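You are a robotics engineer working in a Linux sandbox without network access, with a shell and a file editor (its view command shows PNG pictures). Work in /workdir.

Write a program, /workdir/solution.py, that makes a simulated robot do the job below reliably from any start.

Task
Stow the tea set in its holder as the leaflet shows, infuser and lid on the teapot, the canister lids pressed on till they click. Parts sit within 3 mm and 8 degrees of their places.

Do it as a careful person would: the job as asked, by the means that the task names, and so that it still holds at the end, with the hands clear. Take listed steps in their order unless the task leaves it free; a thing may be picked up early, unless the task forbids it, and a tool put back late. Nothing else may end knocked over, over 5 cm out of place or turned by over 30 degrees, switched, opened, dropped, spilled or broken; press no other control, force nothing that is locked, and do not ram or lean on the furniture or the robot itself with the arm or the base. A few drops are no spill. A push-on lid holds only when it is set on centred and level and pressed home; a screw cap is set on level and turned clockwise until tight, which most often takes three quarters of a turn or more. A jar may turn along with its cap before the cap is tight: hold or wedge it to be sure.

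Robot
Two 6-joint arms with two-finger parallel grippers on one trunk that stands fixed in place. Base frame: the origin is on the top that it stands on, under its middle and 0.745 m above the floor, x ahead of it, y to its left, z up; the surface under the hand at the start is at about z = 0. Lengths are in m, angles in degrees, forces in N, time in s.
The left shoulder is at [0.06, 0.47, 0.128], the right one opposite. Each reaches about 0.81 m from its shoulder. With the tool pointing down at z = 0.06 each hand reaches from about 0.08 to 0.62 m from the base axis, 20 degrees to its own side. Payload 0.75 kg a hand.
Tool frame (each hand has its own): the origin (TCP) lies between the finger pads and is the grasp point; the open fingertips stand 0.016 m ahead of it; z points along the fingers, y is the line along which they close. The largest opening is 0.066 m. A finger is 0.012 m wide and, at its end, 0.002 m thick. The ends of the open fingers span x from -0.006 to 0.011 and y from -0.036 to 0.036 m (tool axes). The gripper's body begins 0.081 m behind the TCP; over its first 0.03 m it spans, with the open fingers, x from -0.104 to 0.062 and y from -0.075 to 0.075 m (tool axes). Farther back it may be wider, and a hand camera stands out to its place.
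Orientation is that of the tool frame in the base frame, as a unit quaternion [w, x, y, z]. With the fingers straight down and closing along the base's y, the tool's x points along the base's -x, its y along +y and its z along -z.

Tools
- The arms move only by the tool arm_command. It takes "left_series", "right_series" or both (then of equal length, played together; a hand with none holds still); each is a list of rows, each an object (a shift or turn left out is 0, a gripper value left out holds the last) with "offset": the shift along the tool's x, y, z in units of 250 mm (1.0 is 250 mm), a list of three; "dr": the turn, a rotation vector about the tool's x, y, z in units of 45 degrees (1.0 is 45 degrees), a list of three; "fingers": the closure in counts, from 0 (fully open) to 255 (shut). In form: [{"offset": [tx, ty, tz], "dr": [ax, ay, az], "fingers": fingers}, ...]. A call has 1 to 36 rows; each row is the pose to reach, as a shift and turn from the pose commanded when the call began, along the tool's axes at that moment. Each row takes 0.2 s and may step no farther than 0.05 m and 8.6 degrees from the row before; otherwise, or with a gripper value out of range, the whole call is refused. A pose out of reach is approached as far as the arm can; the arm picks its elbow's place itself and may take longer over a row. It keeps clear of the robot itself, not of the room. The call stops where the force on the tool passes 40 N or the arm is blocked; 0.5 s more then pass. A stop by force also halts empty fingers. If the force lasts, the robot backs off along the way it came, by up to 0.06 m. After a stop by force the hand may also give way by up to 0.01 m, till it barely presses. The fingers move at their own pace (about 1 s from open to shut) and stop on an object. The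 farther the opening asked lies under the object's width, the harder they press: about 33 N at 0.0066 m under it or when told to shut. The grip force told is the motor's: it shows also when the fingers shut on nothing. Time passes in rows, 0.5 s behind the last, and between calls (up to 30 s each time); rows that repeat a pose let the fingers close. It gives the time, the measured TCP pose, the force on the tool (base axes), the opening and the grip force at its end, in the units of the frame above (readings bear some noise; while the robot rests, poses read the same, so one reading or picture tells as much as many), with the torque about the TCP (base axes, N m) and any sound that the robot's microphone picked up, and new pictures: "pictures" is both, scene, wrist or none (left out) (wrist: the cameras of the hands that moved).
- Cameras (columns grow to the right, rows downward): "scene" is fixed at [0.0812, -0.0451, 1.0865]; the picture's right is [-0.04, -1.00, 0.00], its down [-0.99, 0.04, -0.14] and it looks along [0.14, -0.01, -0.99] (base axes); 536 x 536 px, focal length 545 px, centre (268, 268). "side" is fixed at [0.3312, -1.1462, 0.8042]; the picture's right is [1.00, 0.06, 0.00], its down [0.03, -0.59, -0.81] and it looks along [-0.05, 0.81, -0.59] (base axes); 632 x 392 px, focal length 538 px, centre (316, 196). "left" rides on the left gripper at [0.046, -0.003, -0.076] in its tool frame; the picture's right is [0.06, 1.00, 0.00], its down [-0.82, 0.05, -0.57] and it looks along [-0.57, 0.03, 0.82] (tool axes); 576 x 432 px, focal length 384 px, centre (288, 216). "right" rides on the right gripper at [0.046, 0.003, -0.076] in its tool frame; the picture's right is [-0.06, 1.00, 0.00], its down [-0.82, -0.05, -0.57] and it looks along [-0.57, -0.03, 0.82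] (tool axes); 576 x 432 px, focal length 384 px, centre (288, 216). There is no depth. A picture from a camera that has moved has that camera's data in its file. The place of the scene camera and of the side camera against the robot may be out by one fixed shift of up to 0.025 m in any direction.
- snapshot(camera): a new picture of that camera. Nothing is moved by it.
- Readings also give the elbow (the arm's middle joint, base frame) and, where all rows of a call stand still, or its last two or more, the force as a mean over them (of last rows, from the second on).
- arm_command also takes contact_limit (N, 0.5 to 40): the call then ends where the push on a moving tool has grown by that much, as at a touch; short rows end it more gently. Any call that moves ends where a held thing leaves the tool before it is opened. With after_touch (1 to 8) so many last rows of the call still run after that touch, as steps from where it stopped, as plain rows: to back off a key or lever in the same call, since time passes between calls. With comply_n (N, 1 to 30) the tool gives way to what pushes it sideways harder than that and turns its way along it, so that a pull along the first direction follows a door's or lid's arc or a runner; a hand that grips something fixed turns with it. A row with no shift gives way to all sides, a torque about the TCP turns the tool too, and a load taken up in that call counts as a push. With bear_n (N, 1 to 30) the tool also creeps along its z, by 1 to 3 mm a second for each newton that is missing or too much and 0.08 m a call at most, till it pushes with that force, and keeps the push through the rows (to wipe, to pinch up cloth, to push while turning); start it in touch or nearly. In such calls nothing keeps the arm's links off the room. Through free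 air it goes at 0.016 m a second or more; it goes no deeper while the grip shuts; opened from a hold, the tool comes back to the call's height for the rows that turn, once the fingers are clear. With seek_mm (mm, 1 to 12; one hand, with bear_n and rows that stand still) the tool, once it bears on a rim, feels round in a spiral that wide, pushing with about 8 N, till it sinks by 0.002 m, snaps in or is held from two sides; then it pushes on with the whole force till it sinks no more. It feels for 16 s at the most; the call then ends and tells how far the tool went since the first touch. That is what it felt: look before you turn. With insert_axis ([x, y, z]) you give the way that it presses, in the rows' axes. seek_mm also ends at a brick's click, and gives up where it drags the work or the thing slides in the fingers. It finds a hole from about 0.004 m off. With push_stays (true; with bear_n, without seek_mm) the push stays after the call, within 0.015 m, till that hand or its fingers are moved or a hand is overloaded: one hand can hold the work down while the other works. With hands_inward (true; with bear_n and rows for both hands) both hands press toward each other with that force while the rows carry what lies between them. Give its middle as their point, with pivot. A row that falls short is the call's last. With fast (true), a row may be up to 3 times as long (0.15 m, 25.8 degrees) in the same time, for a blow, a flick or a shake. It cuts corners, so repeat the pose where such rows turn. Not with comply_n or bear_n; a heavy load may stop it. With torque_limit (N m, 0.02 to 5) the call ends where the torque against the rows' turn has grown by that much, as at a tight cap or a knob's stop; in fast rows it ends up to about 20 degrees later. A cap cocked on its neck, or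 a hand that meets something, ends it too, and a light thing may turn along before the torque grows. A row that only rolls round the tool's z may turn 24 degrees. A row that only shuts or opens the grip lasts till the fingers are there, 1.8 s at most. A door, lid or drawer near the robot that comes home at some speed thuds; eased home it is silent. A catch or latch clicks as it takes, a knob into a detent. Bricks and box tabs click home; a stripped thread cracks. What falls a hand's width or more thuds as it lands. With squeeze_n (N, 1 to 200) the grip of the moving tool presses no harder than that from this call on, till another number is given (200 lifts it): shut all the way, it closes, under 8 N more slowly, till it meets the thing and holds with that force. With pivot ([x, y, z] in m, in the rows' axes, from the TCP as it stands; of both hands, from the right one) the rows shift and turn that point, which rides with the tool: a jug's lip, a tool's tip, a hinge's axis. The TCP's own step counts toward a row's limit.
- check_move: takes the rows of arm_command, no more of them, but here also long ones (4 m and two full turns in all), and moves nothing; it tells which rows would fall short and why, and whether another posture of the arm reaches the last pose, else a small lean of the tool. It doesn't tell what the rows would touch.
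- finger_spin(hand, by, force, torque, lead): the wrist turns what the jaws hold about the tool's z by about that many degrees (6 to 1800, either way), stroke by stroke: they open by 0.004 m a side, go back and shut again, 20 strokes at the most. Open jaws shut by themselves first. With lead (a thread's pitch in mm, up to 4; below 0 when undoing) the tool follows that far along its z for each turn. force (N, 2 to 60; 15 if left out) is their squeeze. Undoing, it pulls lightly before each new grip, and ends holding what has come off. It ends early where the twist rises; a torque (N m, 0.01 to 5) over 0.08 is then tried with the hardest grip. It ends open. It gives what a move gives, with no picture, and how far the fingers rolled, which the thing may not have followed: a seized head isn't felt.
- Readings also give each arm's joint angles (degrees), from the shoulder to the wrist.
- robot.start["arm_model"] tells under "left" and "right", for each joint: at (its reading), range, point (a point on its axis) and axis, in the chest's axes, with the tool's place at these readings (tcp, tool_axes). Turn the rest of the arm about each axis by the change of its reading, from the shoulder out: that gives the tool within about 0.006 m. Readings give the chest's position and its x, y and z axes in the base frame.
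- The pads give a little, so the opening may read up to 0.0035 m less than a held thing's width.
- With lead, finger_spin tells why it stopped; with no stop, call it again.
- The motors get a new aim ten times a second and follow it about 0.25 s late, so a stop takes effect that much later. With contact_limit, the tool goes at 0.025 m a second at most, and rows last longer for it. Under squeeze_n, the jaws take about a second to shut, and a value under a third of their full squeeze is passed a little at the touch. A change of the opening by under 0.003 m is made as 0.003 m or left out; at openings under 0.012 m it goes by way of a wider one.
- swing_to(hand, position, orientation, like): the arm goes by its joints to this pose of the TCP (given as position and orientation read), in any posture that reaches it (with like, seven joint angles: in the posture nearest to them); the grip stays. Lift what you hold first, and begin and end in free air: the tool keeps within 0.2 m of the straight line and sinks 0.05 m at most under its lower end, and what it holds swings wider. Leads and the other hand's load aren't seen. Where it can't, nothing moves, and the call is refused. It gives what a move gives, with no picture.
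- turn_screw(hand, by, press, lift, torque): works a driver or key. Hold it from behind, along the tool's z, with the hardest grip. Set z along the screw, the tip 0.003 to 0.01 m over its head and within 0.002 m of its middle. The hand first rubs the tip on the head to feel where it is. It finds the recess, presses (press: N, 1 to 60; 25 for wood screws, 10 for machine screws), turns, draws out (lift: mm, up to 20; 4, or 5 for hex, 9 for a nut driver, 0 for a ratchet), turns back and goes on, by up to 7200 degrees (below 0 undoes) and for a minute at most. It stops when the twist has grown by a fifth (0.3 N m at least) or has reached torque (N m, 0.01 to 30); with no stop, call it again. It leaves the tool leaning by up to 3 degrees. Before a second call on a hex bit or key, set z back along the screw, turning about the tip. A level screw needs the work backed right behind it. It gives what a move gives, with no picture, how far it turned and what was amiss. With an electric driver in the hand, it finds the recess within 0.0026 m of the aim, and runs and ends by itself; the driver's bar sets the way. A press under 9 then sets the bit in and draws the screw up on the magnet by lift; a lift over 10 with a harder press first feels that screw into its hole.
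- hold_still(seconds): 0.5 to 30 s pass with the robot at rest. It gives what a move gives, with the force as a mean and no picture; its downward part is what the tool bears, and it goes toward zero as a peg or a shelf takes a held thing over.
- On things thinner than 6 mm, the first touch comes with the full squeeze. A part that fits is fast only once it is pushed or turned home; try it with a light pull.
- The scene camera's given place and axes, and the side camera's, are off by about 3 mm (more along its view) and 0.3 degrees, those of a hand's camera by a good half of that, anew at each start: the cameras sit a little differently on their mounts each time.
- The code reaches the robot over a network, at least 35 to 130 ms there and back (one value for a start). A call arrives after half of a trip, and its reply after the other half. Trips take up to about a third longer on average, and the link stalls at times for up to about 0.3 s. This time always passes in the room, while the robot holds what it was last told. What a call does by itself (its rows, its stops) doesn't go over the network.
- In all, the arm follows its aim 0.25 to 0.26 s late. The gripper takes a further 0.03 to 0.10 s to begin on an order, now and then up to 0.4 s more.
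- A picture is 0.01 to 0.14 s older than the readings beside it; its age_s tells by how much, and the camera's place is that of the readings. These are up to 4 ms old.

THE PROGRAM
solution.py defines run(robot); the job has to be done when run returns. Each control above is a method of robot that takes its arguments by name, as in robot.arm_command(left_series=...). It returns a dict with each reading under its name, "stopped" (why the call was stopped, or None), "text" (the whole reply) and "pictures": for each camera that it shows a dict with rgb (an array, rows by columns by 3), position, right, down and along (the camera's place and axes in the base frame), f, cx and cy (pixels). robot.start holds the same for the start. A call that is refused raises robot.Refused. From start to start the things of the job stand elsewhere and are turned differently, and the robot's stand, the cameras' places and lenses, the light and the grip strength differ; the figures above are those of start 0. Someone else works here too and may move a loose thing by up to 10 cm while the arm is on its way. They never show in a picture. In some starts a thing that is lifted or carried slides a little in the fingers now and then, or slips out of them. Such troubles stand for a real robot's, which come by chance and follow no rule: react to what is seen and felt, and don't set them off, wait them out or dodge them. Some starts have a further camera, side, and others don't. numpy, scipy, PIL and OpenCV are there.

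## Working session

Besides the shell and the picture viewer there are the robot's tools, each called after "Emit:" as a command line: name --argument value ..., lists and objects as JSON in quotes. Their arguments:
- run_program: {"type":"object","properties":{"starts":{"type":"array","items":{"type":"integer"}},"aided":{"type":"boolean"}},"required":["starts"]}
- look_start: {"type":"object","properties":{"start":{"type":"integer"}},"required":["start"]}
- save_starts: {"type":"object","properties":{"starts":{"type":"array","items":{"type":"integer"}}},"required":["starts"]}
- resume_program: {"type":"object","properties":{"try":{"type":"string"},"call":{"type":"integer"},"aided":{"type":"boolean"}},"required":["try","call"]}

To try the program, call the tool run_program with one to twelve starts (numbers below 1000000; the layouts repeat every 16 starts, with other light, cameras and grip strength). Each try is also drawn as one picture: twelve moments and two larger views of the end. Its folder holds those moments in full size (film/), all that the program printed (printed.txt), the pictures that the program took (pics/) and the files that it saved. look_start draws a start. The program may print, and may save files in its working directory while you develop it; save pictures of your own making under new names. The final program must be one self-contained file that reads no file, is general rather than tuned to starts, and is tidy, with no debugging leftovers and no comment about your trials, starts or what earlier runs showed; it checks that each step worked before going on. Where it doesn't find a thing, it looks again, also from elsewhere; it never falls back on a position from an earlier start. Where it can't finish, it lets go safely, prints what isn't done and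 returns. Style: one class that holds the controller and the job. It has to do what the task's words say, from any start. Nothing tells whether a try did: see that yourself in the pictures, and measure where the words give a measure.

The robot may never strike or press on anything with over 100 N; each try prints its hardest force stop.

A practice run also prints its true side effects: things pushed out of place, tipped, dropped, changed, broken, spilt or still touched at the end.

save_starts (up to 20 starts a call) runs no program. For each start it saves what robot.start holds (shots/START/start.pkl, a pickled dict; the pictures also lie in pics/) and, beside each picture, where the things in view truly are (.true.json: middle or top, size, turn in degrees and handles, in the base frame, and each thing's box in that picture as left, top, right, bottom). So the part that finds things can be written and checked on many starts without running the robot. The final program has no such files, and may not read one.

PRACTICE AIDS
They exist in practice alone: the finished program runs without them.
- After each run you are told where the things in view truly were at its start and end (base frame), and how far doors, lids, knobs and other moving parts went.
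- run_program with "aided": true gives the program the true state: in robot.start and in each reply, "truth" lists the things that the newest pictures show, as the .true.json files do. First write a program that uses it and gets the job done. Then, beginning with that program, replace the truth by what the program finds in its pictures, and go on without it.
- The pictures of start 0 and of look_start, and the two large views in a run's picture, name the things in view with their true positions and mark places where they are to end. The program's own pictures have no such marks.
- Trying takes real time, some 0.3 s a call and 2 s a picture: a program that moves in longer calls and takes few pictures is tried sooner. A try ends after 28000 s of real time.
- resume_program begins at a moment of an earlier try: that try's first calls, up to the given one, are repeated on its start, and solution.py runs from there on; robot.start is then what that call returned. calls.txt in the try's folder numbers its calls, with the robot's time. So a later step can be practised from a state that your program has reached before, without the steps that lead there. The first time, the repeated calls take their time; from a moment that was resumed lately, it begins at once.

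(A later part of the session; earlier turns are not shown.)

```bash
cd /workdir; cat src/h_handling.py
```

```text
    # --------------------------------------------------------------------------------- planning

    def effort(self, arm, room, poses, opening):
        """How awkward the worst of the poses is for the arm; infinite where it cannot take one.

        The work is done at the first pose, which should differ from those tried before. The last one is to
        look from, with the fingers wide open.
        """
        postures = [true_joints(arm.hand, pose, arm.error) for pose in poses]
        if not all(map(in_range, postures)):
            return np.inf
        openings = [opening] * (len(poses) - 1) + [FULL_OPENING]
        gap = min(hand_clearance(room, arm.hand, *each) for each in zip(poses, postures, openings))
        if gap < 1.5 * MM:
            return np.inf
        _, _, elbow, forearm, pitch, roll = postures[0] / DEG
        elbow = min(elbow, min(joints[2] for joints in postures) / DEG + 10)
        strain = np.array([max(0.014 - gap, 0) / 0.004, roll / 100, forearm / 50,
                           max(55 - elbow, 0) / 18, max(40 - pitch, 0) / 12])
        repeats = sum(np.exp(-unlike(poses[0], pose) ** 2) for other, pose in self.tried if other is arm)
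        return strain @ strain + 4 * repeats

    def beneath(self, pose):
        """The placed things that a thing with this pose rests on."""
        return [thing for thing in self.placed_things() if apart(thing.pose, pose) < 0.012]

    def plan(self, thing, start, goal, depth, holds):
        """The easiest grip with which one hand takes the thing from the start to the goal."""
        def efforts(pose, room, height, opening):
            slants = [slant_of(pose @ grip) for grip in grips]
            return np.array([(slant / 20) ** 2 + self.effort(arm, room, stations(kind, pose, grip, height), opening)
                             if slant < MOST_SLANT else np.inf for grip, slant in zip(grips, slants)])

        kind = KINDS[thing.kind]
        rooms = [self.room(thing, *self.beneath(pose)) for pose in (start, goal)]
        best = Record(effort=np.inf)
        for hold in holds:
            effort = 3 * (hold is not holds[0])
            for (lean, least_slant), arm in itertools.product(leans_for(hold, start, goal), self.arms.values()):
                if effort + (least_slant / 20) ** 2 >= best.effort:
                    break
                grips = [grip_on(hold, turn * DEG, lean * DEG) for turn in hold.turns or range(0, 360, 15)]
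                taking = effort + efforts(start, rooms[0], 0.03, wide(hold))
                if taking.min() >= best.effort:
                    continue
                leaving = efforts(goal, rooms[1], depth + HOVER, loose(hold))
                first, last = (np.argmin(taking + leaving),) * 2 if hold.turns else (taking.argmin(), leaving.argmin())
                if taking[first] + leaving[last] < best.effort:
                    best = Record(effort=taking[first] + leaving[last], arm=arm, hold=hold, grip=grips[first],
                                  goal=goal @ grips[last] @ inv(grips[first]), aside=False)
        return best

    def free_spots(self, thing, *near):
        """Spots on the table with room all round for the thing, first those near one of the given points."""
        kind, room = KINDS[thing.kind], self.room(thing)
        spots = np.array([(x, y, 0) for x in np.arange(0.1, 0.5, 0.015) for y in np.arange(-0.42, 0.43, 0.015)])
        gaps = clearance(room, spots + 0.005 * UP) - norm(kind.shape.hull[:, :2], axis=1).max()
        cost = norm(spots[:, None] - near, axis=2).min(1) / 0.1 + (np.maximum(0.04 - gaps, 0) / 0.015) ** 2
        cost[gaps < 0.008] = np.inf
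        while np.isfinite(cost.min()):
            spot = spots[cost.argmin()]
            cost[norm(spots - spot, axis=1) < 0.05] = np.inf
            yield spot

    def route(self, thing, name):
        """The plan that takes the thing to its place, or first to a spot from which that is easier.

        A fallen thing that cannot be stood up in one move is let go so near to upright that it stands up by itself,
        or else laid down another way round. The tongs are let go a little higher, as the hand is then on its side.
        """
        def goals(tilt):
            height = 0.027 * (name == "tongs" and tilt == 30)
            for spot in self.free_spots(thing, *(BEFORE_ARM.values() if fallen else [BETWEEN_ARMS])):
                for rotation in tipped(thing.kind, tilt, 60):
                    yield resting(thing.kind, spot + height * UP, rotation)

        def onward(goal, tilt):
            if tilt == LYING:
                uprights = itertools.islice(goals(0), 3)
                return min([60] + [self.plan(thing, goal, upright, 0, holds).effort for upright in uprights])
            return 0 if fallen else self.plan(thing, goal, seat, depth, holds[:1]).effort

        seat, depth, holds = self.seat_of(name), PLACES[name].depth, KINDS[thing.kind].holds
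        fallen, detour = tilt_of(thing.pose) > 20 * DEG, 4
        best = Record(effort=np.inf) if fallen else self.plan(thing, thing.pose, seat, depth, holds[:1])
        for tilt in [tilt for tilt in (0, 15, 30, 60) if stands_up(thing.kind, tilt)] + [LYING] if fallen else [0]:
            for number, goal in zip(range(36), goals(tilt)):
                if best.effort < 2 * detour + fallen * number * (1 + (tilt == LYING)):
                    break
                plan = self.plan(thing, thing.pose, goal, 0, holds)
                if plan.effort + detour < best.effort:
                    plan.effort, plan.aside = plan.effort + detour + onward(goal, tilt), True
                    best = min(best, plan, key=lambda plan: plan.effort)
            if np.isfinite(best.effort):
                return best
        thing.doubtful = True
        raise Setback(f"no hand can take the {thing.kind} to its place")

    def seat_of(self, name):
        """Where a part is to go. One that goes on another follows that off its place only as far as it must."""
        spot = PLACES[name]
        seat = self.holder @ spot.pose
        if spot.on:
            shift = (self.thing_at(spot.on).pose - seat)[:2, 3]
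            seat[:2, 3] += unit(shift) * max(norm(shift) - spot.play, 0)
        return seat

    def thing_at(self, name):
        return next((thing for thing in self.things if thing.place == name), None)

    # --------------------------------------------------------------------------------- handling

    def fit_thing(self, view, thing, guess, spread, pivot=None):
        """Fits a thing to the picture, leaving out what nearer things and the holder hide."""
        kind, view, eye = KINDS[thing.kind], masked(view), view.pose[:3, 3]
        distance = norm(middle_of(thing.kind, guess) - eye)
        self.hide_things(view, [other for other in self.things
                                if other is not thing and norm(middle_of(other.kind, other.pose) - eye) < distance])
        sunk = over_holder(self.holder, guess[:3, 3]) and tilt_of(guess) < 10 * DEG
        shape = upper_part(kind.shape, HOLDER_TOP - guess[2, 3]) if sunk else kind.shape
        fit = fit_edges(view, shape, guess, (*spread[:5], 0) if kind.round else spread, pivot, reach=5, restarts=12)
        self.trace("thing", view, shape, fit, guess)
        fit.support *= fit.seen >= 25
        return fit

    def see_thing(self, view, thing, *spreads):
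        """The thing's pose as it appears from here, within the first of the spreads that gives a fit, or None."""
        fits = (self.fit_thing(view, thing, thing.pose, spread) for spread in spreads)
        return next((fit.pose for fit in fits if fit.support > 0.42), None)

    def see_again(self, arm, thing, leeway):
        """Looks at a loose thing and takes over its pose; where it has gone, it is forgotten."""
        view, kind = self.look(arm), KINDS[thing.kind]
        on_table = stands_on_table(thing)
        tilt = 0.4 if on_table else leeway
        pose = self.see_thing(view, thing, (leeway, leeway, leeway / (3 if on_table else 1), tilt, tilt, leeway))
        if pose is not None and thing.kind == "pitcher" and leeway > 3 and tilt_of(pose) < 20 * DEG:
            pose = fit_any_turn(view, thing.kind, pose, (1, 1, 0.5, 0.2, 0.2)).pose
        if pose is None or on_table and not colour_fits(view, kind, pose):
            self.forget(thing)
            self.take_stock(view)
            raise Setback(f"the {thing.kind} is not where it was")
        change, thing.pose = inv(thing.pose) @ pose, pose
        if norm(vector_of(change[:3, :3])) > 15 * DEG:
            raise Setback(f"the {thing.kind} is turned otherwise than it seemed")
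        return view

    def pick(self, thing, plan):
        """Looks at the thing from close by, grips it and lifts it."""
        kind, arm, hold, grip = KINDS[thing.kind], plan.arm, plan.hold, plan.grip
        self.tried.append((arm, thing.pose @ grip))
        self.travel(arm, thing.pose @ look_at(kind, grip), FULL_OPENING)
        self.see_again(arm, thing, 6)
        above = backed_off(kind, grip, 0.012)
        self.set_fingers(arm, wide(hold))
        self.glide(arm, thing.pose @ above)
        self.see_again(arm, thing, 2)
        self.steer(arm, PAD, carried(thing.pose @ above, PAD), thing.pose @ above, (2, 1))
        for stage in (between(above, grip, min(0.019 / norm((grip - above)[:3, 3]), 0.8)), grip):
            self.glide(arm, thing.pose @ stage, stride=0.012)
            if (inv(thing.pose @ stage) @ self.tool(arm))[2, 3] < -0.006:
                self.glide(arm, thing.pose @ look_at(kind, grip))
                raise Setback(f"the fingers met something on their way to the {thing.kind}")
        self.set_fingers(arm, 0)
        self.trace("gripped", arm, thing, grip)
        if abs(arm.width - hold.width) > 0.0065:
            self.set_fingers(arm, wide(hold))
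            self.glide(arm, thing.pose @ look_at(kind, grip))
            raise Setback(f"the fingers missed the {thing.kind}")
        arm.held, arm.hold, arm.grip = thing, hold, inv(self.tool(arm)) @ thing.pose
        arm.grip[1, 3] -= carried(arm.grip @ hold.axes, hold.tip * UP)[1]
        self.glide(arm, lifted(arm, self.tool(arm), 0.025 if stands_on_table(thing) else 0.045))
        self.see_held(arm, self.look(arm))

    def turns_for(self, arm, joints, points, targets, gauges):
        """The turns of the given joints that take points of the tool to their targets, as measured along the gauges."""
        turns = DEG * np.eye(6)[joints]
        here, *beside = (carried(true_tool(arm.hand, arm.joints + turn, arm.error), points) for turn in (0, *turns))
        effect = ((beside - here) @ gauges).reshape(len(turns), -1).T
        degrees = np.linalg.lstsq(effect, ((targets - here) @ gauges).ravel(), rcond=0.01)[0]
        return (np.clip(degrees, -8, 8) * (abs(degrees) > 0.08)) @ turns

    def steer(self, arm, points, targets, axes, tolerances):
        """Turns the wrist till points of the tool are on their targets; the other joints are too coarse for that.

        The tolerances (mm) hold along the x and y of the axes.
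        """
        points, targets = np.atleast_2d(points, targets)
        gauges = axes[:3, :2] / tolerances / MM
        for round_ in range(9):
            miss = targets - carried(self.tool(arm), points)
            self.trace("steer", arm, points, targets)
            if abs(miss @ gauges).max() < 1 + round_ / 5:
                return
            if norm(miss.mean(0)) > 4.5 * MM or arm.joints[4] < 20 * DEG:
                self.glide(arm, frame(miss.mean(0)) @ self.tool(arm))
            else:
                turns = self.turns_for(arm, [3, 4, 5][:1 + len(points)], points, targets, gauges)
                self.drive(arm, [arm.joints + 0.7 * turns])

    def lower(self, arm, point, *targets):
        """Takes a point of the tool to the targets within the arm's upright plane, so that it stays abreast."""
        tool, across = self.tool(arm), about_z(arm.joints[0])[:, 1]
        shifts = [target - carried(tool, point) for target in targets]
        self.glide(arm, *[frame(shift - across * (shift @ across)) @ tool for shift in shifts], stride=0.006)

    def see_held(self, arm, view):
        """Measures how the thing sits in the fingers, where it may have slid or swung. Tells whether it could."""
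        thing, pad = arm.held, carried(view.tool, PAD)
        best = self.fit_thing(view, thing, view.tool @ arm.grip, (2, 2, 2, 3, 3, 2), pad)
        if thing.kind == "tongs":
            # Their height and slope hardly show from here, and are left as they were unless that fits worse.
            unmoved = self.fit_thing(view, thing, view.tool @ arm.grip, (0.5, 2, 0.1, 0.5, 0.1, 2), pad)
            best = unmoved if unmoved.support > best.support - 0.12 else best
        if best.support < 0.66:
            twists = [np.r_[0, 0, 0, angle * DEG * view.tool[:3, 1]]
                      for angle in (0, 10, -10, 20, -20, 32, -32, 45, -45)]
            twists += [np.r_[0, 0, -slide * MM, 0, 0, 0] for slide in (8, 15, 22)]
            fits = [self.fit_thing(view, thing, twisted(view.tool @ arm.grip, twist, pad), (4, 4, 5, 5, 5, 4), pad)
                    for twist in twists]
            best = max([best] + [fit for fit in fits if fit.support > best.support + 0.12], key=lambda fit: fit.support)
        if best.support > 0.45:
            thing.pose, arm.grip = best.pose, inv(view.tool) @ best.pose
        return best.support > 0.45

    def see_seat(self, view, seat, here):
        """The seat as it appears in this picture; where too little of the holder shows, as it did before (`here`)."""
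        fit = self.see_holder(view, guess=here @ inv(seat) @ self.holder)
        self.trace("holder", view, fit, seat)
        if fit is None:
            self.follow_holder()
        return fit.pose @ inv(self.holder) @ seat if fit else here

    def sight(self, arm, seat, here):
        """Measures the held thing again, and gives the seat as this arm sees it."""
        view = self.look(arm)
        if not self.see_held(arm, view):
            raise Setback(f"the {arm.held.kind} does not sit in the fingers as it did")
        return here if arm.held.kind == "tongs" else self.see_seat(view, seat, here)

    def rehearse(self, plan):
        """Sights the tongs' trench with the empty hand, as the shut fingers hide it."""
        self.travel(plan.arm, raised(plan.goal @ HEEL_FIRST, HOVER + 0.012) @ plan.grip, FULL_OPENING)
        return self.see_seat(self.look(plan.arm), plan.goal, plan.goal)

    def draw_up(self, arm, here):
        """Draws the tongs along by the wrist, till their dipped heel is against the end of the trench."""
        ends = carried(here @ frame((-0.002, 0, 0)), TONGS_ENDS)
        turns = self.turns_for(arm, [3, 4, 5], carried(arm.grip, TONGS_ENDS), ends, here[:3, :2])
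        self.drive(arm, [arm.joints + share * turns for share in (0.25, 0.5, 0.75, 1)])
        self.trace("laid", arm, here)

    def insert(self, arm, seat, here, depth):
        """Lines the held thing up over its seat and lowers it in. Gives the seat as this arm sees it."""
        def height():
            return (inv(here) @ self.tool(arm) @ arm.grip)[2, 3]

        def over(level):
            return raised(here @ entry, level)

        def sink(*levels):
            self.lower(arm, arm.grip[:3, 3], *[over(level)[:3, 3] for level in levels])
            self.trace("lowered", arm, over(0), levels[-1])
            return height()

        tongs = arm.held.kind == "tongs"
        entry = HEEL_FIRST if tongs else np.eye(4)
        self.tried.append((arm, seat @ inv(arm.grip)))
        self.travel(arm, over(depth + HOVER) @ inv(arm.grip))
        for _ in range(4):
            here = self.sight(arm, seat, here)
            tool = raised(here, 0.003) @ inv(arm.grip)
            joints = true_joints(arm.hand, tool, arm.error)
            if hand_clearance(self.room(*self.beneath(seat)), arm.hand, tool, joints, loose(arm.hold)) < -1.5 * MM:
                raise Setback(f"the {arm.held.kind} has slid too far in the fingers")
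            self.glide(arm, over(depth + 0.011) @ inv(arm.grip), stride=0.008)
            here = self.sight(arm, seat, here)
            sink(depth + 0.005)
            brink = over(depth + 0.005)
            if tongs:
                self.steer(arm, carried(arm.grip, TONGS_ENDS), carried(brink, TONGS_ENDS), here, (1, 0.4))
                sink(0.001)
                self.draw_up(arm, here)
                self.lower(arm, arm.grip[:3, 3], here[:3, 3] - 0.003 * UP)
                self.trace("lowered", arm, here, -0.003)
            else:
                self.steer(arm, arm.grip[:3, 3], brink[:3, 3], about_z(arm.joints[0]), (0.6, 0.4))
                if sink(depth - 0.005) < depth - 0.002 or sink(depth - 0.008) < depth - 0.002:
                    sink(-0.002)
            if height() < 0.0035:
                return here
            self.glide(arm, raised(self.tool(arm), over(depth + HOVER)[2, 3] - here[2, 3] - height()))
        raise Setback(f"the {arm.held.kind} does not go into its place")

    def press(self, arm, point, target, depths):
        """Bears down by steps till the click is heard, then takes the load off."""
        for depth in depths:
            if self.filling not in self.clicked:
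                self.lower(arm, point, target - depth * MM * UP)
                self.trace("pressed", arm, depth)
        self.drive(arm, [arm.joints], afresh=True)

    def release(self, arm):
        thing, kind, grip = arm.held, KINDS[arm.held.kind], inv(arm.grip)
        thing.pose, arm.held = self.tool(arm) @ arm.grip, None
        self.set_fingers(arm, loose(arm.hold))
        self.glide(arm, thing.pose @ backed_off(kind, grip, 0.008), stride=0.012)
        self.glide(arm, thing.pose @ look_at(kind, grip))
        self.set_fingers(arm, FULL_OPENING)

    def set_down(self, arm, spot):
        """Sets the held thing on the table. One that is not upright settles as it will, and has to be found again."""
        thing = arm.held
        self.tried.append((arm, spot @ inv(arm.grip)))
        self.travel(arm, raised(spot, HOVER) @ inv(arm.grip))
        self.see_held(arm, self.look(arm))
        self.glide(arm, raised(spot, 0.007) @ inv(arm.grip), stride=0.008)
        self.lower(arm, arm.grip[:3, 3], spot[:3, 3] - 0.002 * UP)
        self.release(arm)
        if tilt_of(spot) > 5 * DEG:
            return self.forget(thing, fallen=True)
        thing.pose = laid_flat(thing.pose)
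        self.see_again(arm, thing, 3)

    def is_seated(self, arm, thing, name):
        """Looks at a thing in its place and tells whether it sits right.

        One that has been put in anew and still looks a little off is judged more mildly, as is a lid that clicked.
        """
        view, seat = self.look(arm), self.holder @ PLACES[name].pose
        fit = self.see_holder(view)
        self.trace("holder", view, fit, seat)
        spread = (2, 2, 2.5, 2.5, 2.5, 3)
        if name == "tongs":
            # From the front a slope looks like a turn, for which their trench has no room.
            thing.pose, spread = fit.pose @ inv(self.holder) @ seat if fit else seat, (2, 1, 2.5, 1, 2.5, 0.3)
        pose = self.see_thing(view, thing, spread, (5, 5, 5, 9, 9, 6))
        if pose is None:
            self.follow_holder()
            self.forget(thing, fallen=True)
            return False
        thing.pose = self.holder @ inv(fit.pose) @ pose if fit else pose
        miss = inv(seat) @ thing.pose
        self.trace("seated", name, miss)
        turn = 0 if KINDS[thing.kind].round else abs(yaw_of(miss))
        slope = abs(miss[2, 0]) if name == "tongs" else 0
        # A pocket leaves a part little play. In a stack the play adds up, and a rim beneath can look like its own.
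        aside, high = (0.0024, 0.0036) if PLACES[name].on else (0.0035, 0.0024)
        fault = max(norm(miss[:2, 3]) / aside, miss[2, 3] / high,
                    tilt_of(miss) / (4 * DEG), turn / (5 * DEG), slope / (1.3 * DEG))
        if fault > 1 + 0.6 * (name in self.clicked) + 0.25 * self.doubts[name]:
            self.doubts[name] += 1
            return False
        thing.pose = laid_flat(thing.pose, seat[2, 3])
        return True

    def press_with_fingertips(self, arm, lid):
        """Presses on the middle of a lid with the shut fingers, and goes back to where it looked from."""
        back, top = self.tool(arm), carried(lid, CANISTER_LID.height * UP)
        self.set_fingers(arm, 0)
        self.glide(arm, frame(top + 0.008 * UP - carried(back, FINGERTIP)) @ back)
        self.steer(arm, FINGERTIP, top + 0.008 * UP, lid, (1.5, 1.5))
        self.press(arm, FINGERTIP, top, (3, 6, 9, 12, 15))
        self.glide(arm, back)
        self.set_fingers(arm, FULL_OPENING)

    def put(self, arm, name, seat, here):
        """Puts the held thing in its place; a canister's lid is pressed on."""
        thing, self.filling = arm.held, name
        snaps = KINDS[thing.kind].shape is CANISTER_LID
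        here = self.insert(arm, seat, here, PLACES[name].depth)
        if snaps:
            self.press(arm, arm.grip[:3, 3], here[:3, 3], (4, 6, 8, 10, 12))
        self.release(arm)
        if snaps and name not in self.clicked:
            self.press_with_fingertips(arm, here)
        if name == "tongs":
            arm = self.face(middle_of(name, seat), yaw_of(self.holder) + DEG * np.array([0, 8, -8]), (30, 25, 35), 0.15)
        if not self.is_seated(arm, thing, name) or snaps and name not in self.clicked:
            raise Setback(f"the {name} does not sit right")
        thing.place, thing.lookout = name, (arm, inv(self.holder) @ self.tool(arm))

    def review(self, thing):
        """Looks once more at a placed thing, which a later move may have touched."""
        arm, pose = thing.lookout
        self.travel(arm, self.holder @ pose, FULL_OPENING)
        if not self.is_seated(arm, thing, thing.place):
            thing.place = None
```

```bash
cd /workdir; cat src/g_class.py
```

```text
# ------------------------------------------------------------------------------ controller, job

class Setback(Exception):
    """A step did not go as planned; the job looks again and goes on."""


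class NoWay(Setback):
    """A move was not begun, as no clear way was found."""


class Lost(Setback):
    """A thing was not found anywhere."""


class TeaSetStower:
    """Drives the two arms and does the job."""

    def __init__(self, robot):
        self.robot = robot
        self.arms = {hand: Record(hand=hand, error=np.zeros(len(ERROR_SPREAD)), sights=[], rests=[], side=np.zeros(6),
                                  friction=FRICTION, bias=np.zeros(6), offset=np.zeros(6), droop=np.ones(6),
                                  in_step=False, parked=False, held=None, hold=None, grip=None) for hand in HANDS}
        self.things = []
        # Till they have been seen, the hands keep clear of where the holder, the leaflet and the wall may be.
        self.holder, self.leaflet, self.leaflet_half = standing(0.36, 0), standing(0.50, 0), 0.35
        self.table, self.left_wall = standing(0, 0), SHOULDER["left"][1] + 0.12
        self.overseer, self.overseer_error, self.calibrated = "scene", np.eye(4), False
        self.last_seen, self.doubts, self.clicked, self.fallen = {}, Counter(), set(), set()
        self.filling, self.tried, self.trouble, self.attempt = None, [], None, 0
        self.note(robot.start)
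        for arm in self.arms.values():
            arm.aim = arm.read
            arm.mount = inv(arm.read) @ camera_pose(robot.start["pictures"][arm.hand])
            self.find_mount(arm, robot.start["pictures"][arm.hand])

    # ---------------------------------------------------------------------------------- moving

    def note(self, reply):
        for arm in self.arms.values():
            w, x, y, z = reply[f"{arm.hand}_orientation"]
            arm.read = frame(reply[f"{arm.hand}_position"], Rotation.from_quat([x, y, z, w]).as_matrix())
            arm.joints = inverse(arm.hand, arm.read)
            arm.width = reply[f"{arm.hand}_grip_width"]
        if any(sound in str(reply.get("heard")) for sound in ("snap", "click")):
            self.clicked.add(self.filling)

    @staticmethod
    def tool(arm):
        return true_tool(arm.hand, arm.joints, arm.error)

    def get_in_step(self, arm):
        """Makes the commanded pose known again, as it is not at the start or after a stop."""
        x, y, z, w = Rotation.from_matrix(arm.read[:3, :3]).as_quat()
        aim = arm.read
        try:
            reply = self.robot.swing_to(hand=arm.hand, position=aim[:3, 3].tolist(), orientation=[w, x, y, z])
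        except self.robot.Refused:
            return
        self.note(reply)
        arm.aim, arm.in_step = (arm.read, False) if reply["stopped"] else (aim, True)

    def play(self, arm, aims, opening=None, **options):
        """Commands the poses one after the other, in as many rows and calls as that takes."""
        poses = [arm.aim]
        for aim in aims:
            last = poses[-1]
            count = int(strides(last, aim, 0.049, 8.5 * DEG)) + 1
            poses += [between(last, aim, (n + 1) / count) for n in range(count)]
        fingers = {}
        if opening is not None:
            fingers = {"fingers": int(np.clip(round(255 * (1 - opening / FULL_OPENING)), 0, 255))}
        for first in range(1, len(poses), 36):
            steps = [inv(arm.aim) @ pose for pose in poses[first:first + 36]]
            rows = [{"offset": (step[:3, 3] / 0.25).tolist(), "dr": (vector_of(step[:3, :3]) / (45 * DEG)).tolist(),
                     **fingers} for step in steps]
            reply = self.robot.arm_command(**{f"{arm.hand}_series": rows}, **options)
            self.note(reply)
            arm.aim = poses[first:first + 36][-1]
            if reply["stopped"] or "out of reach" in reply["text"]:
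                arm.aim, arm.in_step = arm.read, False
                gap = wall_gap(self.left_wall, arm.hand, arm.joints)
                if "upper arm" in str(reply["stopped"]) and gap < 0.04:
                    self.left_wall -= max(gap, 0) + 0.008
                raise Setback(f"the {arm.hand} arm was stopped: {reply['stopped'] or 'out of reach'}")
        return reply

    def drive(self, arm, path, afresh=False, opening=None):
        """Leads the joints along a path. Each aim runs ahead by the joint's friction and makes up for its sag.

        A short move goes on from the present aim, so that a joint that need not move stays as it is.
        """
        def lead(joints):
            return arm.side * arm.friction - arm.droop * sag(arm.hand, joints)

        shown = inverse(arm.hand, arm.aim) - arm.joints - lead(arm.joints)
        resting = np.all(abs(path - arm.joints) < 0.02 * DEG, 0)
        arm.offset = -arm.bias if afresh else arm.offset + np.where(resting, 1, TRUST) * (shown - arm.offset)
        arm.side = np.where(resting, np.clip(arm.side, -SLACK, SLACK), arm.side)
        aims, last = [], arm.joints
        for joints in path:
            step = np.where(abs(joints - last) > 0.02 * DEG, joints - last, 0)
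            arm.side, last = np.clip(arm.side + BRISKNESS * step / arm.friction, -1, 1), last + step
            aims.append(forward(arm.hand, joints + lead(joints) + arm.offset))
        moved = (abs(path[-1] - arm.joints) > 1.5 * DEG) & (abs(arm.side) == 1)
        arm.parked = False
        self.play(arm, aims + aims[-1:], opening)
        if afresh and arm.in_step and not arm.held:
            self.learn_friction(arm, moved)

    @staticmethod
    def learn_friction(arm, moved):
        """Fits each joint's friction, sag and bias to where it has come to rest so far."""
        arm.rests.append(np.c_[arm.joints - inverse(arm.hand, arm.aim), -arm.side * FRICTION, sag(arm.hand, arm.joints),
                               np.full(6, 0.1 * DEG)] * moved[:, None] / (0.15 * DEG))
        usual, weight = np.array([1, 1, 0]), np.diag([1 / 0.3 ** 2, 1 / 0.3 ** 2, 1])
        friction, arm.droop, bias = np.transpose([
            np.linalg.solve(rest[:, 1:].T @ rest[:, 1:] + weight, rest[:, 1:].T @ rest[:, 0] + weight @ usual)
            for rest in np.swapaxes(arm.rests, 0, 1)])
        arm.friction, arm.bias = friction * FRICTION, bias * 0.1 * DEG

    def glide(self, arm, *poses, stride=0.02, opening=None):
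        """A short move in straight lines."""
        ways = [straight(a, b, stride) for a, b in zip((self.tool(arm),) + poses, poses)]
        path = [true_joints(arm.hand, pose, arm.error) for way in ways for pose in way]
        if not in_range(path, FULL_RANGE) or wall_gap(self.left_wall, arm.hand, path[-1]) < -2 * MM:
            raise NoWay(f"the {arm.hand} arm cannot reach that far")
        self.drive(arm, path, opening=opening)

    def set_fingers(self, arm, opening):
        return self.play(arm, [arm.aim], opening)

    def room(self, *without):
        without += tuple(arm.held for arm in self.arms.values())
        posts = [posts_of(thing) for thing in self.things if thing not in without]
        return Record(posts=np.vstack([ROBOT_POSTS, URN + (0, self.table[1, 3], 0, 0)] + posts), holder=self.holder,
                      leaflet=self.leaflet, leaflet_half=self.leaflet_half, left_wall=self.left_wall)

    def travel(self, arm, goal, opening=None):
        """Takes the hand to a pose in free air by the lowest way that keeps clear of everything."""
        for other in self.arms.values():
            if other is not arm and not other.parked and self.calibrated:
                self.park(other)
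        if not arm.in_step:
            self.get_in_step(arm)
        room, start = self.room(), self.tool(arm)
        load = arm.held and np.vstack([
            carried(inv(start) @ raised(start, -drop) @ arm.grip, KINDS[arm.held.kind].shape.hull)
            for drop in (0, SLIDE_ROOM)])
        width = arm.width if opening is None else max(arm.width, opening)

        def room_at(pose):
            joints = true_joints(arm.hand, pose, arm.error)
            return hand_clearance(room, arm.hand, pose, joints, width, load) if in_range(joints, FULL_RANGE) else -1

        wanted = min(0.014, room_at(start) - MM, room_at(goal) - MM)
        lowest = min(start[2, 3], goal[2, 3])
        best = Record(room=-1)
        for lift, pull in itertools.product((0, 0.02, 0.04, 0.07, 0.1, 0.14, 0.19), (0, 0.05, -0.05, 0.11, None)):
            up, over = (lifted(arm, pose, max(lowest + lift - pose[2, 3], 0)) for pose in (start, goal))
            across = by_joints(arm.hand, up, over) if pull is None else swing(arm.hand, up, over, pull)
            poses = (straight(start, up) * int(up[2, 3] > start[2, 3]) + across
                     + straight(over, goal) * int(over[2, 3] > goal[2, 3]))
            least = np.inf
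            for pose, previous in zip(poses, [start] + poses):
                for probe in (between(previous, pose, 0.5), pose):
                    spare = min(0.014 - wanted, 0.3 * min(apart(probe, start), apart(probe, goal)))
                    least = min(least, room_at(probe) - spare)
                if least <= best.room:
                    break
            if least > best.room:
                best = Record(room=least, poses=poses)
            if least >= wanted:
                break
        if best.room < max(min(wanted, 0) - 0.006, -0.03):
            raise NoWay(f"the {arm.hand} arm finds no clear way")
        self.drive(arm, [true_joints(arm.hand, pose, arm.error) for pose in best.poses], afresh=True, opening=opening)

    def park(self, arm):
        inward = -np.sign(SHOULDER[arm.hand][1]) * 6 * DEG
        arm.parked = True
        try:
            self.travel(arm, frame(SHOULDER[arm.hand] + about_z(inward) @ (0.33, 0, 0.16), pointing_down(inward)))
        except Setback:
            arm.parked = False
            raise
        arm.parked = True

    # ---------------------------------------------------------------------------------- looking

    def look(self, arm):
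        return self.view_of(arm, self.robot.snapshot(camera=arm.hand)["pictures"][arm.hand], self.tool(arm), arm.width)

    @staticmethod
    def view_of(arm, picture, tool, opening):
        """A picture of the hand's camera, with the fingers masked."""
        view = make_view(picture, tool @ arm.mount @ frame(rotation=rotation_of(arm.error[18:])))
        view.tool = tool
        for part in (FINGER_BLADE, FINGER_BASE):
            for points in on_fingers(part, opening):
                hide(view, carried(tool, points), 4)
        return view

    @staticmethod
    def hide_things(view, things):
        for thing in things:
            hide(view, carried(thing.pose, KINDS[thing.kind].shape.hull), 5)

    def hide_room(self, view):
        """Hides the leaflet with its pictures of the parts, and the robot's mast and feet."""
        across = np.linspace(LEAFLET_CORNERS[:2], LEAFLET_CORNERS[:1:-1], 15)
        hide(view, carried(self.leaflet, np.linspace(across[:, 0], across[:, 1], 15).reshape(-1, 3)), 4)
        for x, y, radius, top in ROBOT_POSTS:
            rings = [ring_edges(radius - 0.012, z, 12, (x, y))[0] for z in np.linspace(0, min(top, 0.2), 5)]
            hide(view, np.vstack(rings), 0)

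    def see_holder(self, view, spread=(2, 2, 1.2, 0.25, 0.25, 0.35), guess=None, reach=5):
        """The holder as it appears from here, or None. The things' own outlines are left out."""
        view = masked(view)
        self.hide_things(view, self.things)
        shape = holder_shape([thing.place for thing in self.placed_things()])
        fit = fit_edges(view, shape, self.holder if guess is None else guess, spread, view.tool[:3, 3], reach=reach)
        return fit if fit.support > 0.6 and fit.seen >= 20 else None

    def find_mount(self, arm, picture):
        """Places the camera against the fingers that it sees."""
        view = make_view(picture, arm.mount)
        fit = fit_edges(view, fingers_shape(arm.width), np.eye(4), (3, 3, 3, 0.2, 0.2, 0.2), arm.mount[:3, 3], reach=5)
        if fit.support > 0.6:
            arm.mount = inv(fit.pose) @ arm.mount
        return fit.support > 0.6

    def calibrate(self, arm):
        """Looks at the holder from several sides and fits the arm's errors to what it sees."""
        def misfit(error):
            rows = [error / ERROR_SPREAD]
            for joints, camera in arm.sights:
                tool = true_tool(arm.hand, joints, error)
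                seen = camera @ inv(arm.mount @ frame(rotation=rotation_of(error[18:])))
                rows += [(tool - seen)[:3, 3] / (0.6 * MM), vector_of(tool[:3, :3] @ seen[:3, :3].T) / (0.12 * DEG)]
            return np.concatenate(rows)

        side = np.sign(SHOULDER[arm.hand][1])
        for x, y, z, turn, lean in CALIBRATION_LOOKS:
            target = carried(self.holder, (x, side * y, HOLDER_TOP))
            heading = np.arctan2(*(target - SHOULDER[arm.hand])[1::-1]) + side * turn * DEG
            goal = facing(arm, target, heading, lean * DEG, (z + 0.04) / np.cos((lean + 20) * DEG))
            joints = true_joints(arm.hand, goal, arm.error)
            if not in_range(joints) or hand_clearance(self.room(), arm.hand, goal, joints, FULL_OPENING) < 0.012:
                continue
            self.travel(arm, goal)
            view = self.look(arm)
            spread = (17, 17, 6, 3, 3, 3) if not arm.sights else (6, 6, 4, 1.5, 1.5, 1.5)
            fit = self.see_holder(view, spread, reach=20)
            if fit and fit.seen > 110 and fit.support > 0.7:
                arm.sights.append((arm.joints, self.holder @ inv(fit.pose) @ view.pose))
                arm.error = least_squares(misfit, arm.error, x_scale=ERROR_SPREAD).x
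            if len(arm.sights) >= 7:
                break
        if len(arm.sights) < 3:
            raise Setback(f"the {arm.hand} hand's camera does not make out the holder")

    def look_from_above(self):
        picture = self.robot.snapshot(camera=self.overseer)["pictures"][self.overseer]
        return make_view(picture, self.overseer_error @ camera_pose(picture))

    def spot_holder(self):
        """Tries the fixed cameras till one shows the holder. Gives its picture and the fit."""
        for camera in ("scene", "side"):
            if camera in self.robot.start["pictures"]:
                self.overseer, self.overseer_error = camera, np.eye(4)
                view = self.look_from_above()
                fit = find_holder(view)
                if fit.support > 0.45:
                    return view, fit
        raise Setback("no camera shows the holder")

    def get_bearings(self):
        """Finds the holder and the leaflet from above, then calibrates both arms on the holder."""
        self.withdraw()
        view, fit = self.spot_holder()
        leaflet = find_leaflet(view, fit.pose)
        self.holder = laid_flat(fit.pose)
        if leaflet is not None:
            self.leaflet, self.leaflet_half = laid_flat(leaflet), LEAFLET_HALF
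        for arm in self.arms.values():
            arm.sights = []
            self.calibrate(arm)
            self.park(arm)
        shift = np.mean([arm.error[12:14] for arm in self.arms.values()], 0)
        for arm in self.arms.values():
            arm.error[12:14] -= shift
        self.holder[:2, 3] -= shift
        self.leaflet[:2, 3] -= shift
        self.overseer_error = frame((self.holder - fit.pose)[:3, 3])
        self.follow_holder()
        self.calibrated = True

    def find_wall(self):
        arm = self.face(np.array([0.45, 0.62, 0]), DEG * np.arange(15, 70, 15), (10, 20, 0), 0.33)
        view = self.look(arm)
        end = find_table_end(view)
        self.trace("wall", view, end)
        if end is None:
            raise Setback("the table's left end does not show")
        self.table, self.left_wall = standing(0, end - TABLE_HALF), end + 0.01

    def follow_holder(self):
        """Looks from above whether the holder has been moved, and if so takes over its new place."""
        view, filled = self.look_from_above(), [thing.place for thing in self.placed_things()]
        old = fit_edges(view, holder_shape(filled), self.holder, (1.5, 1.5, 1, 0.1, 0.1, 0.5))
        new = find_holder(view, filled)
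        self.trace("above", old.support, new.support, unlike(new.pose, self.holder))
        if new.support > old.support + 0.15 and unlike(laid_flat(new.pose), self.holder, 0.005, 2 * DEG) > 1:
            for thing in self.placed_things():
                thing.pose = laid_flat(new.pose) @ inv(self.holder) @ thing.pose
            self.holder = laid_flat(new.pose)
            raise Setback("the holder has been moved")

    def lookouts(self, cells, height):
        """The poses at this height that the arms can take with ease, and the cells that show from each."""
        room, found = self.room(), []
        for arm in self.arms.values():
            view = self.view_of(arm, self.robot.start["pictures"][arm.hand], np.eye(4), FULL_OPENING)
            mount = view.pose
            for bearing, reach, turn, lean in itertools.product(
                    DEG * np.arange(-120, 121, 15), (0.15, 0.24, 0.33, 0.42, 0.5), (0, 60, -60), (-22, -8)):
                pose = frame(SHOULDER[arm.hand] + about_z(bearing) @ (reach, 0, height - SHOULDER[arm.hand][2]),
                             pointing_down(bearing + turn * DEG, lean * DEG))
                over_table = pose[0, 3] > -0.05 and abs(pose[1, 3] - self.table[1, 3]) < 0.6
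                if over_table and self.effort(arm, room, [pose], FULL_OPENING) < 2:
                    view.pose = pose @ mount
                    found.append(Record(arm=arm, pose=pose, shown=in_full_view(view, cells)))
        return found

    def sweep(self, height, focus=None):
        """Gives pictures from above till they cover the table, first round the focus if there is one."""
        cells = carried(self.table, TABLE_CELLS)
        cells = cells[clearance(self.room(*self.things), cells + 0.045 * UP) > 0.01]
        worth = np.ones(len(cells)) if focus is None else np.exp(-norm(cells - focus * (1, 1, 0), axis=1) / 0.06)
        lookouts = self.lookouts(cells, height)

        def gain(lookout):
            arm = lookout.arm
            way = norm(inverse(arm.hand, lookout.pose) - arm.joints)
            return worth[lookout.shown].sum() / (1.5 + way + 2 * arm.parked)

        while lookouts := [lookout for lookout in lookouts if np.count_nonzero(worth[lookout.shown]) > 2]:
            best = max(lookouts, key=gain)
            lookouts = [lookout for lookout in lookouts if lookout is not best]
            try:
                self.travel(best.arm, best.pose, FULL_OPENING)
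            except NoWay:
                continue
            view = self.look(best.arm)
            yield view
            worth[in_full_view(view, cells)] = 0

    def on_table(self, spot):
        """Whether a thing can stand on the table there."""
        x, y, _ = spot - self.table[:3, 3]
        return x > -0.06 and y > -0.63 and clearance(self.room(*self.things), spot[None] * (1, 1, 0))[0] > 0.005

    def loose_things(self, kind=None):
        return [thing for thing in self.things if not thing.place and kind in (None, thing.kind)]

    def placed_things(self):
        return [thing for thing in self.things if thing.place]

    def forget(self, thing, fallen=False):
        self.last_seen[thing.kind] = middle_of(thing.kind, thing.pose)
        self.things.remove(thing)
        if fallen:
            self.fallen.add(thing.kind)

    def take_stock(self, view):
        """Brings the list of loose things up to date with what the picture shows of the table."""
        view = masked(view)
        self.hide_room(view)
        self.hide_things(view, itertools.filterfalse(stands_on_table, self.things))
        hide(view, carried(self.holder, HOLDER_CORNERS), 2)
        spotted = [thing for thing in spot_things(view) if self.on_table(thing.pose[:3, 3])]
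        for thing in list(filter(stands_on_table, self.things)):
            twin = next((new for new in spotted if apart(new.pose, thing.pose) < 0.022), None)
            if twin:
                spotted.remove(twin)
                clearer, moved = twin.evidence > thing.evidence, apart(twin.pose, thing.pose) > 0.008
                if (clearer or moved) if twin.kind == thing.kind else (
                        clearer and (twin.kind in self.missing() or thing.kind in self.surplus())):
                    thing.kind, thing.pose, thing.evidence = twin.kind, twin.pose, twin.evidence
            elif in_full_view(view, thing.pose[None, :3, 3])[0] and share_in_sight(view, thing) == 1:
                if fit_edges(view, KINDS[thing.kind].shape, thing.pose, (3, 3, 2, 1, 1, 3), restarts=3).support < 0.35:
                    self.forget(thing)
        for thing in spotted:
            thing.doubtful = thing.kind in self.fallen
        self.things += spotted
        self.trace("stock", view, spotted)

    def without_known(self, view):
        """A copy of the view in which the room, the holder's edges and the things that are beyond doubt are hidden."""
        view, fit = masked(view), self.see_holder(view, (4, 4, 3, 1, 1, 1), reach=7)
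        self.hide_room(view)
        self.hide_things(view, [thing for thing in self.things
                                if thing.place or not (thing.doubtful or thing.kind in self.surplus())])
        hide_holder_edges(view, fit.pose if fit else self.holder)
        return view

    def strays(self, view, kind):
        """Gives what in this picture may be a fallen part of this kind, the likeliest first."""
        view = self.without_known(view)
        spots = (spot for spot in strange_spots(view, self.holder) if spot[2] > 0 or self.on_table(spot))
        fits = [fit_stray(view, kind, spot)[-1] for spot in itertools.islice(spots, 3)]
        self.trace("strays", view, kind, fits)
        for fit in sorted(fits, key=evidence, reverse=True):
            if evidence(fit) > 13 and fit.support > 0.52:
                yield Record(kind=kind, pose=fit.pose, place=None, evidence=evidence(fit), doubtful=True)

    def face(self, target, headings, leans, distance):
        """Takes a hand to where its camera looks at the target along one of the headings. Gives that arm."""
        room, options = self.room(), []
        for arm, heading, (number, lean) in itertools.product(self.arms.values(), headings, enumerate(leans)):
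            pose = facing(arm, target, heading, lean * DEG, distance)
            effort = number + 4 * arm.parked + self.effort(arm, room, [pose], FULL_OPENING)
            options.append(Record(arm=arm, pose=pose, effort=effort))
        best = min(options, key=lambda option: option.effort)
        if not np.isfinite(best.effort):
            raise NoWay("no hand can look from there")
        self.tried.append((best.arm, best.pose))
        self.travel(best.arm, best.pose, FULL_OPENING)
        return best.arm

    def examine(self, thing):
        """Looks at a doubtful thing from two sides and takes over the pose that fits both best, or forgets it."""
        middle, headings, views = middle_of(thing.kind, thing.pose), DEG * np.arange(0, 360, 30), []
        with suppress(NoWay):
            while len(views) < 2:
                arm = self.face(middle, headings, (22, 14, 6, -4, -14), 0.21 if thing.kind == "tongs" else 0.17)
                views.append(self.without_known(self.look(arm)))
                headings = headings[np.cos(headings - heading_of(self.tool(arm))) < 0.6]
        spot = np.r_[middle[:2], HOLDER_TOP * over_holder(self.holder, middle)]
        guesses = [thing.pose] + [fit.pose for view in views for fit in fit_stray(view, thing.kind, spot)]
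        readings = [[fit_tumbled(view, thing.kind, guess, (2.5, 2.5, 2.5, 3, 3, 3), restarts=4) for view in views]
                    for guess in guesses]
        best = max(readings, key=lambda fits: sum(evidence(fit, chance=0.45) for fit in fits))
        self.trace("examined", thing, views, readings, best)
        self.things.remove(thing)
        if (sum(map(evidence, best)) > 35 and np.mean([fit.support for fit in best]) > 0.6
                and any(colour_fits(view, KINDS[thing.kind], fit.pose) for view, fit in zip(views, best))):
            thing.pose, thing.doubtful = between(best[0].pose, best[-1].pose, 0.5), False
            if tilt_of(thing.pose) < 8 * DEG and thing.pose[2, 3] < 0.006:
                thing.pose = laid_flat(thing.pose)
            self.things = [other for other in self.things if other.place or norm(
                middle_of(other.kind, other.pose) - middle_of(thing.kind, thing.pose)) > 0.02] + [thing]

    def missing(self):
        return Counter(spot.kind for spot in PLACES.values()) - Counter(thing.kind for thing in self.things)

    def surplus(self):
        return Counter(thing.kind for thing in self.things) - Counter(spot.kind for spot in PLACES.values())

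    def survey(self):
        for view in self.sweep(0.23):
            self.take_stock(view)
            if not self.missing():
                break
```

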